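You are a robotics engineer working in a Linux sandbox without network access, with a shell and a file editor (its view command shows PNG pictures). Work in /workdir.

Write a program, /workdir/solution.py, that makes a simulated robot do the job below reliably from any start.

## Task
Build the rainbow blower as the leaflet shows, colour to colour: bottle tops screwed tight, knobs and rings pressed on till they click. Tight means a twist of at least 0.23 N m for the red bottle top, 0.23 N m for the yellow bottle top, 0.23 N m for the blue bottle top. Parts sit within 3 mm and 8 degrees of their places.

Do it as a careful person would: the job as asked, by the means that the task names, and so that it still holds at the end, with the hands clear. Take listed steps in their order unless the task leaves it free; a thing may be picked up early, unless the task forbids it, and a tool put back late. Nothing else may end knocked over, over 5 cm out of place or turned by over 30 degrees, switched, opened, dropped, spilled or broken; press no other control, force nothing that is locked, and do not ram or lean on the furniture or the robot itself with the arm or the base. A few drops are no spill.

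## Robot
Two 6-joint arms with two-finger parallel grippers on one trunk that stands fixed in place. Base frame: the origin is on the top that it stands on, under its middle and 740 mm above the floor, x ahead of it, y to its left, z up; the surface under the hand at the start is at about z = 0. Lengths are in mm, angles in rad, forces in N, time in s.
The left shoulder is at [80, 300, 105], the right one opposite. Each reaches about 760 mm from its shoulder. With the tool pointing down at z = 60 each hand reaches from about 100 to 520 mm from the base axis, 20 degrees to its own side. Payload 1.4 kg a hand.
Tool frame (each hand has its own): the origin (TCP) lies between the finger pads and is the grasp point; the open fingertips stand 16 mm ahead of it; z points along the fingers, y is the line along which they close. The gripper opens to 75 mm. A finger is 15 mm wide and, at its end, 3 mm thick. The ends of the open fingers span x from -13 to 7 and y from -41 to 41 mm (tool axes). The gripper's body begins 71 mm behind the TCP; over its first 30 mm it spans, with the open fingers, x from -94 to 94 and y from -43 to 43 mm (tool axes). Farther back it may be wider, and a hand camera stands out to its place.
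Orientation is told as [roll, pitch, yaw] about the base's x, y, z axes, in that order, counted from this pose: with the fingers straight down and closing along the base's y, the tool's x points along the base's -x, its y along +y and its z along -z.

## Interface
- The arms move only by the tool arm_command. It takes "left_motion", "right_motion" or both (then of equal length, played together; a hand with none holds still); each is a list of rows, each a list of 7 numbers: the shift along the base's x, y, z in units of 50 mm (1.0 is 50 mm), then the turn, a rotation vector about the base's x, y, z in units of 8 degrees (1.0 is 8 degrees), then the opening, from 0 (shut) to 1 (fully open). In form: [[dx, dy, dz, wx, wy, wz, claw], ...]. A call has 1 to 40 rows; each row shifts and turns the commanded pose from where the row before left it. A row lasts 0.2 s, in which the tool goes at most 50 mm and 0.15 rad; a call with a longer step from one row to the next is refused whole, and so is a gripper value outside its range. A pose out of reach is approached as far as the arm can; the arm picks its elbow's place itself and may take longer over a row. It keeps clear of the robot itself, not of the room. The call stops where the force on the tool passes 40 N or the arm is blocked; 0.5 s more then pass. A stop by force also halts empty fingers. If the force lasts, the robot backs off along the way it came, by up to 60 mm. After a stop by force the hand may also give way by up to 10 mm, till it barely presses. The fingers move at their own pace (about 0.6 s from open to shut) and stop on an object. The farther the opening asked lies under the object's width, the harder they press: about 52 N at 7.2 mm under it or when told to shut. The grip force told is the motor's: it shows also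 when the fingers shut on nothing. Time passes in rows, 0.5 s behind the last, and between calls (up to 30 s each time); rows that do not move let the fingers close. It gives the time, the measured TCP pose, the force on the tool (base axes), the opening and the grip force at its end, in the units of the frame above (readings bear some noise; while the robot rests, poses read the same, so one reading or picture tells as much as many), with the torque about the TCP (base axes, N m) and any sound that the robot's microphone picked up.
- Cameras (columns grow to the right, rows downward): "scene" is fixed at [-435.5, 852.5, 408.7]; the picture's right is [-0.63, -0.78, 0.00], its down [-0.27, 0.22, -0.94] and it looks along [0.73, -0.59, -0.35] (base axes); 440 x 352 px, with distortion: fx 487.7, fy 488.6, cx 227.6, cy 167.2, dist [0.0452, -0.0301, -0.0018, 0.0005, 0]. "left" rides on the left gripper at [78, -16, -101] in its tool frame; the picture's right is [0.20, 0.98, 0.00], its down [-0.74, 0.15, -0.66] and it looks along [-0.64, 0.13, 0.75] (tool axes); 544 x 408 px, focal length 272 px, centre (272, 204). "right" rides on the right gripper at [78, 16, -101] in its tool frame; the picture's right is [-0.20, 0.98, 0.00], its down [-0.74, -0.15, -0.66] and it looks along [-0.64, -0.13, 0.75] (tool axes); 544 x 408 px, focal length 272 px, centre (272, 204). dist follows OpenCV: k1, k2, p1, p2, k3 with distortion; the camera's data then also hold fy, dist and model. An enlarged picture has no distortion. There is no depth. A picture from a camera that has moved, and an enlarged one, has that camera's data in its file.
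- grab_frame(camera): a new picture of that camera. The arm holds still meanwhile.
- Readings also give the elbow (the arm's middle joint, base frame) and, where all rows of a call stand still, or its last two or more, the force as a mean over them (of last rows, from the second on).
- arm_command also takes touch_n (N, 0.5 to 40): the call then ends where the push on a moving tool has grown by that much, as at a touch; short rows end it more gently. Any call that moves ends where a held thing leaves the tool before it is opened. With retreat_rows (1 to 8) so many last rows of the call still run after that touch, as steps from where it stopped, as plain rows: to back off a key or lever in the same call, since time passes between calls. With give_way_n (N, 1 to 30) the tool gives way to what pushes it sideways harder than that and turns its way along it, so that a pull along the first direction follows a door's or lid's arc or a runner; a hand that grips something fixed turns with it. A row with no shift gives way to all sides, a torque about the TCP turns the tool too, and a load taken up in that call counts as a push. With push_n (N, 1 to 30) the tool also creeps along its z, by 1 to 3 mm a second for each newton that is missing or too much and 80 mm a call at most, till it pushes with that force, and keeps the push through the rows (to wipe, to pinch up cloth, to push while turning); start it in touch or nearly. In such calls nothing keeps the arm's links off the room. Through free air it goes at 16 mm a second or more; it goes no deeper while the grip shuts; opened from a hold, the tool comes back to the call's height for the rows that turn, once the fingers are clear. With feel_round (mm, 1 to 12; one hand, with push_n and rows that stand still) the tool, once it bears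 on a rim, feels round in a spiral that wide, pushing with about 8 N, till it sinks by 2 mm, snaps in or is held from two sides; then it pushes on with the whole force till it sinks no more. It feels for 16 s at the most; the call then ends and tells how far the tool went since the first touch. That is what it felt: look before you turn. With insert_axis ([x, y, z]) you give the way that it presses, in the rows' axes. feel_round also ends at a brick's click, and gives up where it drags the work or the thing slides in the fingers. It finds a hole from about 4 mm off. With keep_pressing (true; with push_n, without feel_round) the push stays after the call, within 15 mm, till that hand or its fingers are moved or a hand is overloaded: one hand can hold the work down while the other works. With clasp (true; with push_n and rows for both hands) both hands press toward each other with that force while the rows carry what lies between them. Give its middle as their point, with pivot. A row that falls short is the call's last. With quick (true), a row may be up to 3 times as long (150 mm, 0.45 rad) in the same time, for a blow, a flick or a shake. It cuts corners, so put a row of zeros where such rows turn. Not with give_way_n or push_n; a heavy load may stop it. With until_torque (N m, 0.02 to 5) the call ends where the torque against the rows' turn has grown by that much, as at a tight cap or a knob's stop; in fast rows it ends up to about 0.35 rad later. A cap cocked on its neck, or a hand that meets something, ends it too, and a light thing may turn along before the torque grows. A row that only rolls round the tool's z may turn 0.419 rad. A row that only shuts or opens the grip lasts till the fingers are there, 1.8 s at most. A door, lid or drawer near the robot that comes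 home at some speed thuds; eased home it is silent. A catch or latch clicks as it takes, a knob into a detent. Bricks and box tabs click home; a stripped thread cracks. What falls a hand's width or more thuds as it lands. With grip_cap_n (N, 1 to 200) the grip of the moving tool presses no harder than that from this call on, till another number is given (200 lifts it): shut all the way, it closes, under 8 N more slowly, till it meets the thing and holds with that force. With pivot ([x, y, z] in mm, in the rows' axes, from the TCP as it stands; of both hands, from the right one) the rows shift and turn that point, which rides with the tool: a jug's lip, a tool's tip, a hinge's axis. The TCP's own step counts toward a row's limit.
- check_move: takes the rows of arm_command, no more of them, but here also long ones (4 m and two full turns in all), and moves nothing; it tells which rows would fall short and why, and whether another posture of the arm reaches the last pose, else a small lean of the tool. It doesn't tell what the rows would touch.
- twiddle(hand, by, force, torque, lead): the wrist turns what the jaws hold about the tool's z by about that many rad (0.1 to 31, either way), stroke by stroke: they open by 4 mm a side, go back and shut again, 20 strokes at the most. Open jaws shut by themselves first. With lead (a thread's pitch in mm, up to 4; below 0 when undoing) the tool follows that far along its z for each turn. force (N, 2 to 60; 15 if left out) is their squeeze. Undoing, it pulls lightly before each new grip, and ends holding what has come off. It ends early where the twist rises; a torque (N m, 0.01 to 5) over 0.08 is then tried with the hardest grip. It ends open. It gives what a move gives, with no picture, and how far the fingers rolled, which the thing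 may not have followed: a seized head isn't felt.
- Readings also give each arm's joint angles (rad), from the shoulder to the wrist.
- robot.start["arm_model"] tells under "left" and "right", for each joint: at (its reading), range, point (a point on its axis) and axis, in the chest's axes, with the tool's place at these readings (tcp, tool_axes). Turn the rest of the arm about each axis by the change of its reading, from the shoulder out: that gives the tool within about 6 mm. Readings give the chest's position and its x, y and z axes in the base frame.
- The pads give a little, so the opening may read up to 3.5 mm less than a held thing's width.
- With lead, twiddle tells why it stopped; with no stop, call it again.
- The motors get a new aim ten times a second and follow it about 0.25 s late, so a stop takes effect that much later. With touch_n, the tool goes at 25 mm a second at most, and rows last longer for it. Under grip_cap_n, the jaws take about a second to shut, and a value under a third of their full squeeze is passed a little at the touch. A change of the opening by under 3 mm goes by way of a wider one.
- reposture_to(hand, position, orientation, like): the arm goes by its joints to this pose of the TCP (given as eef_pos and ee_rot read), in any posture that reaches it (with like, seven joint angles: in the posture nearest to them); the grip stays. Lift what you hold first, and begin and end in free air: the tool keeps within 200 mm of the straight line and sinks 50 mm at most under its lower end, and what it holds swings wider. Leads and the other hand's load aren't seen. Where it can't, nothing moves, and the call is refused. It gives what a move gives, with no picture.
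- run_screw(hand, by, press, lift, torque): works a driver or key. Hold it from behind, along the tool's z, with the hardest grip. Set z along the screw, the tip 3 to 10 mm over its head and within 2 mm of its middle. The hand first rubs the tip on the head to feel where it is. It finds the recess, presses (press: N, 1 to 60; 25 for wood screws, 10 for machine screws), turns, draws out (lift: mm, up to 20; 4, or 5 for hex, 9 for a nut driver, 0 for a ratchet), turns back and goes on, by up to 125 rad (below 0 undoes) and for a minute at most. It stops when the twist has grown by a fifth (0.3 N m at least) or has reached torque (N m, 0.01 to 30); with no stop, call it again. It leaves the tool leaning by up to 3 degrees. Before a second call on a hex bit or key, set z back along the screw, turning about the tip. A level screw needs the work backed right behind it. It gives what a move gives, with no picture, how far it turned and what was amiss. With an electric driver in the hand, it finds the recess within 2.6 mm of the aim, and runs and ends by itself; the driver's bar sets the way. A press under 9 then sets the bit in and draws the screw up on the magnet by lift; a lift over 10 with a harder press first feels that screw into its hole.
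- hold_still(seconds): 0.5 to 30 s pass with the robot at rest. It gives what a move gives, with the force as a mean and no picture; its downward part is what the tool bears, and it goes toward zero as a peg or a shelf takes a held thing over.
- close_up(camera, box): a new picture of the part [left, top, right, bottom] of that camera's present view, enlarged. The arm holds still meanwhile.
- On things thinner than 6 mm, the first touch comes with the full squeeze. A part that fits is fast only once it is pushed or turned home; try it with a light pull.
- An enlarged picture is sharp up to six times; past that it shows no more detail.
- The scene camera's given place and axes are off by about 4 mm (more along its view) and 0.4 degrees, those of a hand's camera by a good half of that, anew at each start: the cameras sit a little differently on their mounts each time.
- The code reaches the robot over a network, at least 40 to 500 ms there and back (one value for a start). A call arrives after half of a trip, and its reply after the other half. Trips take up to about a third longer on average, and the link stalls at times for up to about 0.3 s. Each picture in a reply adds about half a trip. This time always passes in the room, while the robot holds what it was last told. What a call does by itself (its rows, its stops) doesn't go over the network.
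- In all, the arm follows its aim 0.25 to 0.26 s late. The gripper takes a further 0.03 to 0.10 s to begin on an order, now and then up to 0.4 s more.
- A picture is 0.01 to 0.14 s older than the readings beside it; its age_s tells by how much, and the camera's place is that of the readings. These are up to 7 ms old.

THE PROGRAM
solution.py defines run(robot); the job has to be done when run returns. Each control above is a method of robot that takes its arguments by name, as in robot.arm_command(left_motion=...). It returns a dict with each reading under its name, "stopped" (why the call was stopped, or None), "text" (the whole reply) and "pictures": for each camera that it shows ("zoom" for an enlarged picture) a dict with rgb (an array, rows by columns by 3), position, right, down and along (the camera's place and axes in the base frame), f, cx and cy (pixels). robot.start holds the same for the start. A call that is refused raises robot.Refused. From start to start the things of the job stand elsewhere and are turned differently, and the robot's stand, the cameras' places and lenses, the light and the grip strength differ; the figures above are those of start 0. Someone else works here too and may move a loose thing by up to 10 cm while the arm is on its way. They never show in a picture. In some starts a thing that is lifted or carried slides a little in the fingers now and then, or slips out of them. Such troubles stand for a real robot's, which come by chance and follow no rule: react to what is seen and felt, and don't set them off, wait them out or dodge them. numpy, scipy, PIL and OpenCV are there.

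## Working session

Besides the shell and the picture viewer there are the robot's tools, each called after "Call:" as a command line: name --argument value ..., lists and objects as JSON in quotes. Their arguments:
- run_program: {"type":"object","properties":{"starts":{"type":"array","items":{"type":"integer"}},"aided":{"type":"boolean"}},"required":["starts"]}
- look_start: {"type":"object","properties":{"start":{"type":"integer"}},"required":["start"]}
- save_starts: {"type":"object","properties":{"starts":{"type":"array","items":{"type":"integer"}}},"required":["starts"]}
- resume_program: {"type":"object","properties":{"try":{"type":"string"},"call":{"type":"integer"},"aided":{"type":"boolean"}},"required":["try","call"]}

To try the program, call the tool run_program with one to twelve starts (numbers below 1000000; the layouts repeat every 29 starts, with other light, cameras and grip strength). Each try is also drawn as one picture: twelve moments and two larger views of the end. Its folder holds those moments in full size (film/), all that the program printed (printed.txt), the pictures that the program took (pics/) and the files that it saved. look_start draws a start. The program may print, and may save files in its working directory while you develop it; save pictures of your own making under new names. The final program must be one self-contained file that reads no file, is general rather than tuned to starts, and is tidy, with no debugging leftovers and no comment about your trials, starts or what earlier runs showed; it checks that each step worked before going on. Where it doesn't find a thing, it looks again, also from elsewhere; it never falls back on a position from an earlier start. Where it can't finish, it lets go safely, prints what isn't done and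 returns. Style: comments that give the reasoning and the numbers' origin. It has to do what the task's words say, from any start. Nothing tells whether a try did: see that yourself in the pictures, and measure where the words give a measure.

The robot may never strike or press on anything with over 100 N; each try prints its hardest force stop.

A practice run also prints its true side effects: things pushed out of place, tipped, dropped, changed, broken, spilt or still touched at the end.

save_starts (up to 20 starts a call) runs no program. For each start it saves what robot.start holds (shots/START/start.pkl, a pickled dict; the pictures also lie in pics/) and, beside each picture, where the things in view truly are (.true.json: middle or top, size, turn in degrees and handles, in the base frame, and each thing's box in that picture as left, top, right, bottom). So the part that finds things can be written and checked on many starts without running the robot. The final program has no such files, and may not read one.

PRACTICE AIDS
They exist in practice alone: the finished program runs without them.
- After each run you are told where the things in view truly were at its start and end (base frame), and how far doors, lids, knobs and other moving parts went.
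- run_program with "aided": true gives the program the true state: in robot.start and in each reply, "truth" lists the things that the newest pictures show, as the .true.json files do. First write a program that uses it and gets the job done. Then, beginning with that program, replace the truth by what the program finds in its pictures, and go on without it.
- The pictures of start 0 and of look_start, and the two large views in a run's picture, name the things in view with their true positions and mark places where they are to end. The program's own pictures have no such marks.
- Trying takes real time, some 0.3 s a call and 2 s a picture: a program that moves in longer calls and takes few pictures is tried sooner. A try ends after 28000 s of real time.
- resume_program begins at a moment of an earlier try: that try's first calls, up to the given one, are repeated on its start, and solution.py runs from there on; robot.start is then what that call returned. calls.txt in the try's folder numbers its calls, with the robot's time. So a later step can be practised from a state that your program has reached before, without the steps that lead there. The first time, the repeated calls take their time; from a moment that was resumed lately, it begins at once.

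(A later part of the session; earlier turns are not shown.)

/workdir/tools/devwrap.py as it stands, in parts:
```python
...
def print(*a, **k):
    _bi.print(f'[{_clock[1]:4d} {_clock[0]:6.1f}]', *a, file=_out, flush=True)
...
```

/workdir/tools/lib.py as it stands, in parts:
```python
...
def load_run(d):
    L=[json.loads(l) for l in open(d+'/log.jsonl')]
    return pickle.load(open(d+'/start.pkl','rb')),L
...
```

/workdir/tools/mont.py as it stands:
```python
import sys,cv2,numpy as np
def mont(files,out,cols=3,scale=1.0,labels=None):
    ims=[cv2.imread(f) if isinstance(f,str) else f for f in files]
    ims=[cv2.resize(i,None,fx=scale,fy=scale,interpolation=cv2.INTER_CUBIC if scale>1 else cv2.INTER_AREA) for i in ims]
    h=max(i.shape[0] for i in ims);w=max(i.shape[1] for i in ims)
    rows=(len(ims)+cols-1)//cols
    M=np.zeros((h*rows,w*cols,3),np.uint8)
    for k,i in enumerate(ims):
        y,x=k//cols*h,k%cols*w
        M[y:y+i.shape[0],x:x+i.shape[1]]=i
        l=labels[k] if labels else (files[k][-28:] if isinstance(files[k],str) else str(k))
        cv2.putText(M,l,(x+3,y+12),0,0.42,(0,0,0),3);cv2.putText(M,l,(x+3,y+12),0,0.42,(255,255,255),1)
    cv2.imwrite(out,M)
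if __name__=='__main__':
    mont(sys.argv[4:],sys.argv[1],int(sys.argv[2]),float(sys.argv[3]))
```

```bash
cd /workdir && grep -v 'trim\|settle\|grasp\|\. box\|TRUE box' runs/014_start12/out.txt | sed -n '/bottle top [0-9]/,$p' | cut -c2-5,18-130 | awk 'NR>12' | tr -d '[],' | grep -v 'regrip\|eased\|sight\|off'
```

```text
 110 down 0.2 -1.6 7.1 -53 0.7 0.4 4.7 -0.16 0.03 -0.02  
 111 down 0.0 -2.0 6.9 -53 1.4 1.6 7.3 -0.21 0.09 0.0  
 112 down -0.0 -2.4 6.9 -53 3.4 2.7 10.4 -0.32 0.21 0.01  
 113    TRUE yellow bottle top 208.0 -147.0 83.0 0 41.0 125.0 -56.0
 114 in -0.5 -0.8 8.8 -53 3.4 2.7 10.4 -0.32 0.21 0.01  
 115 turn 22 -1.1 -0.5 8.6 -76 1.4 0.6 9.1 -0.42 0.37 0.02  
 116 turn 44 -0.8 -0.9 8.3 -98 0.6 -1.8 12.4 -0.27 0.23 0.01  
 117 turn 65 -0.9 -0.4 8.2 -120 1.0 -3.5 12.8 -0.17 0.49 0.05  
 118 turn 88 -0.9 -0.1 8.2 -141 -2.2 -2.8 12.8 -0.08 0.18 0.0  
 119 turn 110 -1.2 0.1 8.0 -163 -2.1 -3.4 13.4 -0.26 0.2 0.09  
 120 turn 132 -1.0 0.4 7.2 175 -2.4 -2.6 11.1 -0.15 0.06 0.1  
 121 turn 154 -1.9 0.9 6.0 154 -3.7 -3.5 13.6 -0.28 0.12 0.09  
 122 turn 176 -1.8 0.3 6.7 132 -1.5 -2.0 13.3 -0.2 0.19 0.08  
 123 turn 198 -1.4 0.3 6.2 110 -2.1 0.7 12.9 -0.45 0.36 0.1  
 124    TRUE yellow bottle top 208.0 -147.0 81.0 0 39.0 123.0 106.0
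 128    TRUE yellow bottle top 208.0 -147.0 81.0 0 39.0 123.0 104.0
 132 pressed -0.2 -0.2 6.1 -180 3.2 1.4 12.7 -0.77 0.67 -0.03  
 133 turn 220 -0.5 0.5 5.8 158 0.4 0.0 11.4 -0.46 0.45 0.05  
 134 turn 242 0.3 -0.4 5.8 136 0.2 -1.7 12.5 -0.29 0.25 0.07  
 135 turn 264 1.0 -0.8 5.6 115 -0.3 -2.7 12.1 -0.12 0.25 0.08  
 136 turn 286 0.2 -1.3 5.6 93 0.4 -3.9 13.9 -0.06 0.42 0.09  
 137 turn 308 -0.2 -0.9 5.6 71 -0.3 -2.3 13.2 -0.26 0.23 0.05  
 138 turn 330 -0.7 -1.3 4.7 50 -2.5 -3.8 11.3 -0.13 0.07 0.07  
 139 turn 352 -1.9 -1.1 3.6 27 -2.9 -4.3 11.5 0.2 0.02 0.09  
 140 turn 374 -2.3 -1.3 4.2 6 -2.0 -1.5 13.0 -0.29 0.3 0.16  
 141 turn 396 -2.6 -0.4 3.5 -16 -2.4 1.1 14.3 -0.3 0.26 0.1  
 142    TRUE yellow bottle top 208.0 -147.0 80.0 0 38.0 122.0 -95.0
 146    TRUE yellow bottle top 208.0 -147.0 80.0 0 38.0 122.0 -97.0
 150 pressed 1.9 -2.3 2.7 -180 2.4 2.6 13.2 -0.76 0.6 0.11  
 151 turn 418 0.7 -3.7 2.5 159 0.0 1.0 11.3 -0.37 0.14 -0.05  
 152 turn 440 0.1 -4.7 2.1 136 2.0 -0.7 11.6 -0.38 0.64 0.04  
 153 turn 462 -1.1 -5.1 2.1 115 -1.7 -1.2 11.4 -0.33 -0.14 0.05  
 154 turn 484 -2.5 -5.0 1.8 92 -0.6 -2.9 13.4 -0.29 0.27 0.03  
 155 turn 505 -4.2 -4.3 1.6 71 -2.1 -2.8 10.9 -0.5 0.01 0.01  
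 156 turn 527 -5.7 -2.5 0.6 49 -2.9 -3.4 12.4 -0.21 0.05 0.09  
 157 turn 549 -6.8 -1.5 0.7 28 -1.3 -2.7 13.4 -0.47 0.29 0.11  
 158 turn 571 -7.0 0.4 0.4 6 -0.5 -1.1 13.8 -0.67 0.35 0.12  
 159 turn 581 -6.3 1.7 -0.2 -5 -1.5 -1.7 13.0 -0.39 0.25 0.05  
 160 turn 591 -6.1 2.4 -0.4 -15 -0.5 1.2 13.5 -0.47 0.28 0.13  
 161 turn 601 -5.6 3.4 -0.8 -25 0.2 -0.3 14.3 -0.42 0.49 0.09  
 162    TRUE yellow bottle top 208.0 -147.0 78.0 0 36.0 120.0 57.0
 166    TRUE yellow bottle top 208.0 -147.0 78.0 0 36.0 120.0 55.0
 172 pressed 8.4 -7.1 -3.6 -180 2.7 1.7 12.5 -0.48 0.28 0.0  
 173 turn 611 6.6 -8.3 -4.1 171 -0.1 -0.4 12.8 -0.34 0.1 0.03  
 174 turn 621 5.4 -9.7 -3.9 160 0.7 -0.2 11.7 -0.38 0.07 0.0  
 175 turn 631 4.6 -11.9 -4.0 150 2.5 -0.6 13.9 -0.58 0.55 0.03  
 176 turn 641 3.1 -12.3 -4.1 141 0.7 -2.1 12.4 -0.17 0.16 0.03  
 177 turn 651 1.0 -13.2 -3.9 130 1.7 -2.2 13.6 -0.31 0.59 0.06  
 178 turn 661 -0.6 -13.4 -4.0 120 1.5 -1.6 14.8 -0.28 0.28 0.02  
 179 turn 671 -2.5 -13.5 -3.8 111 1.2 -3.0 12.8 -0.15 0.51 0.08  
 180 turn 681 -4.4 -12.8 -4.1 101 0.7 -2.9 12.3 -0.1 0.49 0.08  
 181 turn 691 -6.2 -12.3 -4.4 90 -0.6 -3.2 12.9 -0.09 0.03 0.02  
 182 turn 701 -8.1 -11.4 -4.5 80 2.4 -5.1 12.4 0.09 0.5 0.11  
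 183 turn 711 -8.8 -9.7 -6.4 71 -1.0 -2.2 14.5 -0.35 0.08 0.07  
 184 turn 721 -10.4 -8.2 -5.7 61 0.4 -5.6 11.0 0.09 0.23 0.27  
 185 turn 731 -11.8 -6.5 -6.0 54 0.8 -4.5 13.1 -0.09 0.2 0.65  
 186    TRUE yellow bottle top 208.0 -147.0 77.0 0 35.0 119.0 -71.0
 190    TRUE yellow bottle top 208.0 -147.0 77.0 0 35.0 119.0 -71.0
 190low terry pad 4.270857106127427 right 15  556. -313.   -0.
 199 gripped 51.1 16.4
 211    TRUE yellow terry pad 208.0 -147.0 128.0 2 121.0 135.0 -136.0
 211 before 0.1 0.0 91.1 -128 0.1 1.4 1.6 -0.03 0.02 0.02  
 212 down 0.1 0.2 88.1 -128 2.0 2.0 1.7 -0.07 0.0 -0.01  
 213 down 0.2 0.2 87.7 -128 1.0 1.0 3.4 -0.09 0.0 0.01  
 214 down 0.3 0.3 87.4 -128 1.3 0.4 5.6 -0.13 -0.05 0.0  
 215    TRUE yellow terry pad 208.0 -147.0 125.0 1 118.0 132.0 -136.0
 216 in -0.2 0.3 87.2 -128 1.3 0.4 5.6 -0.13 -0.05 0.0  
 219    TRUE yellow terry pad 207.0 -147.0 119.0 0 113.0 126.0 -137.0
 219low clamp ring 4.634346749316436 right 15 269.  97.   0.
 227 gripped 59.3 33.4
 242    TRUE yellow clamp ring 207.0 -148.0 134.0 0 123.0 145.0 119.0
 242 before 0.6 -0.0 91.7 172 0.6 0.8 1.3 -0.03 -0.02 0.0  
 243 down 0.7 0.2 89.9 172 -0.1 0.6 1.2 -0.03 0.02 -0.05  
 244 down -0.2 -0.5 87.6 172 -0.2 0.3 1.0 -0.03 0.0 -0.02  
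 245 down -0.2 -0.5 83.8 172 0.9 1.7 1.0 -0.02 0.03 -0.02  
 246 down -0.4 -0.8 80.7 172 0.8 1.1 1.7 -0.04 0.03 -0.02  
 247 down -0.6 -0.7 78.2 172 1.6 0.7 2.5 0.02 -0.03 -0.01  
 248 down -0.3 -1.0 77.6 172 -0.1 1.4 3.4 -0.02 0.05 0.04  
 249 down -0.6 -1.1 76.4 172 1.4 -0.3 5.9 0.12 0.41 0.05  'heard: snap'
 250    TRUE yellow clamp ring 208.0 -147.0 119.0 0 109.0 130.0 119.0
 251 in -1.0 -0.2 76.8 172 1.4 -0.3 5.9 0.12 0.41 0.05  'heard: snap'
 254    TRUE yellow clamp ring 208.0 -147.0 119.0 0 109.0 130.0 119.0
```

```bash
cd /workdir && for s in 3 10; do grep 'LIM\|span\|turn [5-9][0-9][0-9]\|turn 1[0-9][0-9][0-9]\|TRUE.*bottle\|heard' runs/014_start$s/out.txt | cut -c2-5,18-130 | tr -d '[],' | tail -24; echo; done
```

```text
  45 LIM 2.0
  91 span 217.5
 100    TRUE yellow bottle top 333.0 -142.0 91.0 1 48.0 134.0 59.0
 109    TRUE yellow bottle top 333.0 -141.0 83.0 0 41.0 125.0 59.0
 120    TRUE yellow bottle top 333.0 -141.0 81.0 0 39.0 123.0 -137.0
 124    TRUE yellow bottle top 334.0 -141.0 81.0 0 39.0 123.0 -137.0
 138    TRUE yellow bottle top 334.0 -141.0 80.0 0 38.0 122.0 25.0
 142    TRUE yellow bottle top 334.0 -141.0 80.0 0 38.0 122.0 23.0
 151 turn 505 -12.3 14.9 -5.1 -12 2.7 -2.9 12.5 0.16 0.55 0.14  
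 152 turn 527 -7.0 19.0 -5.0 -33 0.9 -4.1 10.0 -0.07 0.34 0.12  
 153 turn 549 0.6 19.6 -5.6 -56 -0.3 -4.2 10.3 -0.19 0.32 0.12  
 154 turn 571 7.6 18.0 -6.0 -78 0.2 -4.8 14.2 -0.34 0.3 0.08  
 155 turn 581 10.6 16.2 -6.4 -88 0.4 -3.8 13.5 -0.4 0.37 0.1  
 156 turn 591 12.9 13.8 -6.7 -98 0.5 -3.0 13.4 -0.44 0.53 0.03  
 157 turn 601 15.7 10.5 -7.1 -108 -1.3 -3.4 14.1 -0.11 0.26 0.04  
 158 turn 611 16.8 7.0 -7.3 -118 0.3 -3.3 14.0 -0.18 0.42 0.12  
 159    TRUE yellow bottle top 333.0 -141.0 78.0 0 36.0 120.0 167.0
 163    TRUE yellow bottle top 334.0 -141.0 78.0 0 36.0 120.0 166.0
 169 turn 621 -32.2 -34.5 -19.2 89 -3.3 3.4 1.4 -0.11 -0.18 -0.04  
 170 turn 631 -35.6 -37.3 -19.0 89 0.0 0.3 0.0 0.04 0.03 -0.01 stopped in row 1 (right hand): the held th
 171    TRUE yellow bottle top 334.0 -141.0 78.0 0 36.0 120.0 167.0
 175    TRUE yellow bottle top 334.0 -141.0 78.0 0 36.0 120.0 167.0
 232 down -1.4 1.1 77.3 52 2.2 0.7 4.4 0.1 0.16 0.04  'heard: snap'
 234 in -0.9 1.3 77.4 52 2.2 0.7 4.4 0.1 0.16 0.04  'heard: snap'

  45 LIM 0.9
  93 span 210.0
 103    TRUE red bottle top 291.0 -160.0 92.0 1 50.0 135.0 178.0
 112    TRUE red bottle top 292.0 -160.0 83.0 1 41.0 126.0 176.0
 123    TRUE red bottle top 292.0 -160.0 81.0 0 39.0 123.0 -21.0
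 127    TRUE red bottle top 292.0 -160.0 81.0 0 39.0 123.0 -23.0
 141    TRUE red bottle top 292.0 -160.0 80.0 0 38.0 122.0 137.0
 145    TRUE red bottle top 292.0 -160.0 80.0 0 38.0 122.0 136.0
 152    TRUE red bottle top 293.0 -160.0 80.0 0 38.0 122.0 135.0
 156    TRUE red bottle top 293.0 -160.0 80.0 0 38.0 122.0 135.0
 215 down -1.1 -0.3 78.2 149 1.8 -4.0 3.8 0.21 -0.09 0.09  'heard: snap'
 217 in -0.9 0.3 78.5 149 1.8 -4.0 3.8 0.21 -0.09 0.09  'heard: snap'
```

```bash
cd /workdir && grep 'sight\|grasp' runs/014_start12/out.txt | cut -c2-5,18-130 | tr -d '[],' | tail -22; python3 tools/mont.py view/a.png 4 0.6 runs/014_start12/p0{113,114,129,147,166,167,215,216,219,250,251,254}.png
```

```text
  57 sight check valve 0.95 0.94 102 2.37 4.29 -0.53
  63 grasp check valve 0.84 43 1.52 -0.21 1.43 0.13 -0.65 -0.02 -3.06 -0.5 -33.37
  67 grasp check valve 0.86 44 -0.05 0.08 0.22 -0.04 -0.15 0.0 -3.1 -0.42 -33.15
  78 grasp check valve 0.66 21 0.21 0.38 -0.1 0.58 -0.14 -0.07 -2.89 -0.04 -33.25
  84 sight yellow bottle top 0.56 0.04 7 11.84 3.98 0.16
  88 sight yellow bottle top 0.72 0.99 167 4.03 1.26 -0.56
  95 grasp yellow bottle top 1.0 120 0.38 -1.77 0.73 -0.22 0.55 0.1 -21.02 -0.74 -65.35
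 101 grasp yellow bottle top 1.0 115 -0.15 0.05 0.38 -0.01 -0.08 0.0 -21.17 -0.69 -64.97
 114 grasp yellow bottle top 1.0 116 -1.36 0.33 1.73 0.19 0.99 -0.08 -22.53 -0.35 -63.24
 129 sight yellow bottle top 0.93 1.0 128 -2.44 3.21 2.51
 147 sight yellow bottle top 0.91 0.53 78 -4.27 5.62 2.43
 167 sight yellow bottle top 0.89 0.32 46 -10.09 10.81 0.29
 193 sight yellow terry pad 0.95 0.98 104 2.69 0.03 1.39
 196 sight yellow terry pad 0.94 0.97 105 3.6 -0.74 1.11
 203 grasp yellow terry pad 0.14 10 0.38 0.37 1.04 0.07 -1.1 -0.01 -1.79 0.33 -16.28
 209 grasp yellow terry pad 0.96 64 0.48 -0.96 1.06 0.03 0.74 -0.01 -1.3 -0.63 -15.22
 216 grasp yellow terry pad 1.0 62 0.15 -0.0 -0.04 0.08 -0.03 -0.02 -1.15 -0.64 -15.26
 222 sight yellow clamp ring 0.91 0.86 204 0.85 3.86 -0.06
 225 sight yellow clamp ring 0.93 0.84 188 1.19 4.68 -0.54
 231 grasp yellow clamp ring 0.88 117 0.45 -1.0 0.9 -0.18 0.15 0.05 -2.98 -0.68 -21.42
 237 grasp yellow clamp ring 0.92 103 -0.05 -0.1 -0.04 -0.01 -0.12 0.0 -3.02 -0.78 -21.45
 251 grasp yellow clamp ring 0.94 58 -0.16 -0.01 0.12 0.28 -0.67 -0.07 -3.18 -0.79 -21.33
```

View /workdir/view/a.png

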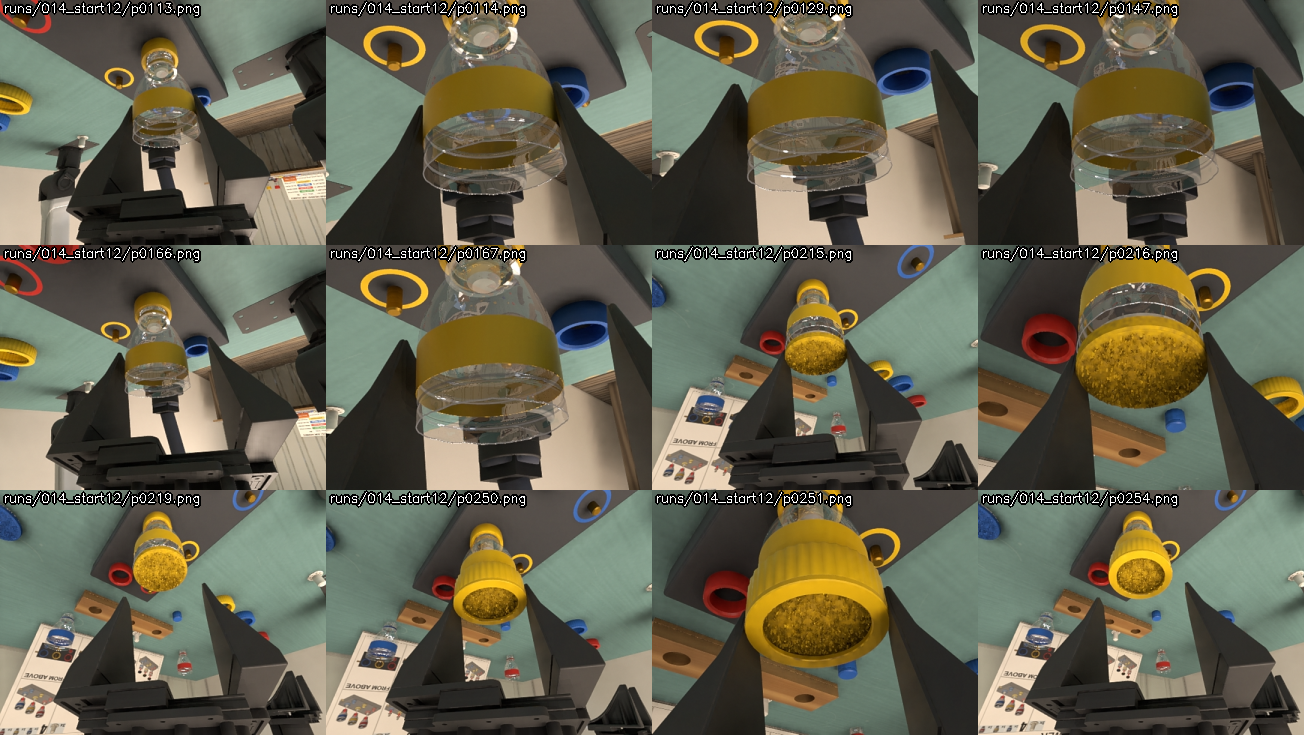

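```bash
cd /workdir && grep -n 'stopped' runs/014_start3/out.txt | cut -c1-330; sed -n '/terry pad [0-9]/,/gripped/p' runs/014_start12/out.txt | cut -c2-5,18-130; python3 - <<'E'
exec(open('/workdir/tools/lib.py').read())
s,L=load_run('runs/012_start0')
last=None
for r in L:
    if r['call']=='arm_command': p=r['left_eef_pos']
    for t in r.get('truth') or []:
        if t['name']=='check valve' and t['centre'][0]>300 and t['centre'][1]>400 and r['call']=='grab_frame': print(r['n'],t['centre'],p)
s,L=load_run('runs/014_start12')
print([ {k:v for k,v in r.items() if k not in('truth','args','text') and not k.startswith(('left','right','chest'))} for r in L if 'snap' in r['text']])
E
```

```text
143:[ 170  259.5]   . turn 631 [-35.6, -37.3, -19.0] 89 [0.0, 0.3, 0.0] [0.04, 0.03, -0.01] stopped in row 1 (right hand): the held thing left the tool; the commanded pose is now the measured one ['stopped in row 1 (right hand): the held thing left the tool; the commanded pose is now the measured one']
 190low terry pad 4.270857106127427 right 15 [ 556. -313.   -0.]
 193 sight yellow terry pad 0.95 0.98 104 [2.69, 0.03, 1.39]
 194 settle [0.35, -0.25, -1.05]
 194 trim [0.35, -0.25]
 196 sight yellow terry pad 0.94 0.97 105 [3.6, -0.74, 1.11]
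 197 settle [1.86, -0.06, 2.41]
 198 settle [0.17, -0.04, 3.69]
 198 trim [0.17, -0.04]
 199 gripped 51.1 16.4
 203 grasp yellow terry pad 0.14 10 [0.38, 0.37, 1.04, 0.07, -1.1, -0.01] [-1.79, 0.33, -16.28]
 203 box 0.85 248 [1.76, -0.02, -0.17, 0.16, -0.47, 0.34]
 203 off [-3.01, -2.86, 18.02] 2.95
 204 settle [1.35, 0.02, 0.37]
 204 trim [1.35, 0.02]
 205 trim [0.33, 0.56]
 206 trim [-0.68, -0.22]
 209 grasp yellow terry pad 0.96 64 [0.48, -0.96, 1.06, 0.03, 0.74, -0.01] [-1.3, -0.63, -15.22]
 209 box 0.85 247 [2.46, -0.05, -0.21, 0.2, -0.4, 0.23]
 209 off [0.23, 0.63, 5.37] 0.99
 210 settle [0.15, 0.05, -1.56]
 210 trim [0.15, 0.05]
 211    TRUE box [198.0, -125.0, 23.0] 180.0
 211    TRUE yellow terry pad [208.0, -147.0, 128.0] 2 [121.0, 135.0] -136.0
 211 before [0.1, 0.0, 91.1] -128 [0.1, 1.4, 1.6] [-0.03, 0.02, 0.02]  
 212 down [0.1, 0.2, 88.1] -128 [2.0, 2.0, 1.7] [-0.07, 0.0, -0.01]  
 213 down [0.2, 0.2, 87.7] -128 [1.0, 1.0, 3.4] [-0.09, 0.0, 0.01]  
 214 down [0.3, 0.3, 87.4] -128 [1.3, 0.4, 5.6] [-0.13, -0.05, 0.0]  
 215    TRUE box [198.0, -125.0, 23.0] 180.0
 215    TRUE yellow terry pad [208.0, -147.0, 125.0] 1 [118.0, 132.0] -136.0
 216 grasp yellow terry pad 1.0 62 [0.15, -0.0, -0.04, 0.08, -0.03, -0.02] [-1.15, -0.64, -15.26]
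 216 box 0.88 245 [2.04, -0.01, -0.09, 0.13, -0.41, 0.3]
 216 in [-0.2, 0.3, 87.2] -128 [1.3, 0.4, 5.6] [-0.13, -0.05, 0.0]  
 219    TRUE box [198.0, -125.0, 23.0] 180.0
 219    TRUE yellow terry pad [207.0, -147.0, 119.0] 0 [113.0, 126.0] -137.0
 219low clamp ring 4.634346749316436 right 15 [269.  97.   0.]
 222 sight yellow clamp ring 0.91 0.86 204 [0.85, 3.86, -0.06]
 223 settle [0.25, 0.69, -0.38]
 223 trim [0.25, 0.69]
 225 sight yellow clamp ring 0.93 0.84 188 [1.19, 4.68, -0.54]
 226 settle [-0.16, 0.36, -0.47]
 226 trim [-0.16, 0.36]
 227 gripped 59.3 33.4
2 [343.0, 529.0, 14.0] [481.7, 298.1, 180.3]
4 [343.0, 529.0, 14.0] [436.2, 266.9, 164.8]
6 [343.0, 529.0, 14.0] [361.4, 257.9, 161.6]
8 [343.0, 529.0, 14.0] [222.0, 44.5, 161.6]
10 [343.0, 529.0, 14.0] [311.8, -49.6, 184.0]
12 [343.0, 529.0, 14.0] [258.5, 74.9, 158.3]
14 [343.0, 529.0, 14.0] [291.3, 90.6, 162.7]
16 [343.0, 529.0, 14.0] [349.5, 296.5, 166.2]
18 [343.0, 529.0, 14.0] [430.1, 199.9, 187.3]
20 [343.0, 529.0, 14.0] [236.1, 302.2, 163.2]
22 [343.0, 529.0, 14.0] [236.1, 302.2, 163.2]
24 [343.0, 529.0, 14.0] [236.0, 302.2, 163.1]
26 [343.0, 529.0, 14.0] [235.9, 302.2, 163.1]
28 [343.0, 529.0, 14.0] [235.8, 302.3, 163.0]
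30 [343.0, 529.0, 14.0] [235.8, 302.3, 163.0]
32 [343.0, 529.0, 14.0] [235.7, 302.3, 163.0]
34 [343.0, 529.0, 14.0] [235.6, 302.3, 162.9]
36 [343.0, 529.0, 14.0] [235.6, 302.3, 162.9]
38 [343.0, 529.0, 14.0] [235.5, 302.2, 163.1]
40 [343.0, 529.0, 14.0] [235.5, 302.2, 163.0]
42 [343.0, 529.0, 14.0] [303.9, 464.8, 157.3]
44 [343.0, 529.0, 14.0] [270.5, 448.8, 163.2]
47 [343.0, 529.0, 14.0] [177.5, -25.4, 65.2]
50 [343.0, 529.0, 14.0] [178.6, -29.3, 34.4]
59 [343.0, 529.0, 14.0] [279.9, 329.9, 92.4]
65 [343.0, 529.0, 14.0] [282.1, 330.8, 76.4]
71 [343.0, 529.0, 14.0] [281.1, 331.2, 70.0]
77 [343.0, 529.0, 14.0] [282.3, 331.5, 71.6]
87 [343.0, 529.0, 14.0] [284.4, 331.9, 54.9]
91 [343.0, 529.0, 14.0] [283.7, 331.1, 87.1]
93 [343.0, 529.0, 14.0] [95.6, -45.1, 63.5]
96 [343.0, 529.0, 14.0] [96.5, -50.9, 37.8]
105 [343.0, 529.0, 14.0] [263.3, 135.0, 89.8]
111 [343.0, 529.0, 14.0] [260.0, 133.5, 75.5]
116 [343.0, 529.0, 14.0] [261.8, 131.7, 70.4]
122 [343.0, 529.0, 14.0] [263.6, 130.4, 71.4]
132 [343.0, 529.0, 14.0] [261.1, 132.0, 55.1]
136 [343.0, 529.0, 14.0] [262.4, 132.1, 85.9]
138 [374.0, 604.0, 14.0] [339.5, 534.6, 78.1]
141 [374.0, 604.0, 14.0] [341.0, 539.5, 43.1]
148 [374.0, 604.0, 14.0] [340.1, 329.3, 101.8]
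154 [374.0, 604.0, 14.0] [338.1, 323.3, 86.9]
160 [374.0, 604.0, 14.0] [339.0, 323.4, 84.3]
166 [374.0, 604.0, 14.0] [341.3, 325.1, 83.7]
176 [374.0, 604.0, 14.0] [340.3, 325.2, 59.5]
180 [374.0, 604.0, 14.0] [337.4, 323.8, 85.7]
182 [374.0, 604.0, 14.0] [129.3, 591.1, 81.1]
186 [374.0, 604.0, 14.0] [130.4, 589.2, 47.2]
195 [374.0, 604.0, 14.0] [331.5, 228.2, 105.8]
201 [374.0, 604.0, 14.0] [330.8, 232.8, 88.9]
207 [374.0, 604.0, 14.0] [329.9, 234.7, 85.2]
213 [374.0, 604.0, 14.0] [328.6, 233.6, 84.9]
220 [374.0, 604.0, 14.0] [328.7, 233.0, 78.1]
224 [374.0, 604.0, 14.0] [328.4, 234.2, 105.7]
[{'stopped': None, 'time_s': 396.2, 'heard': 'snap', 'pics': {}, 'call': 'arm_command', 'n': 249, 'real': 2.3344662189483643}]
```

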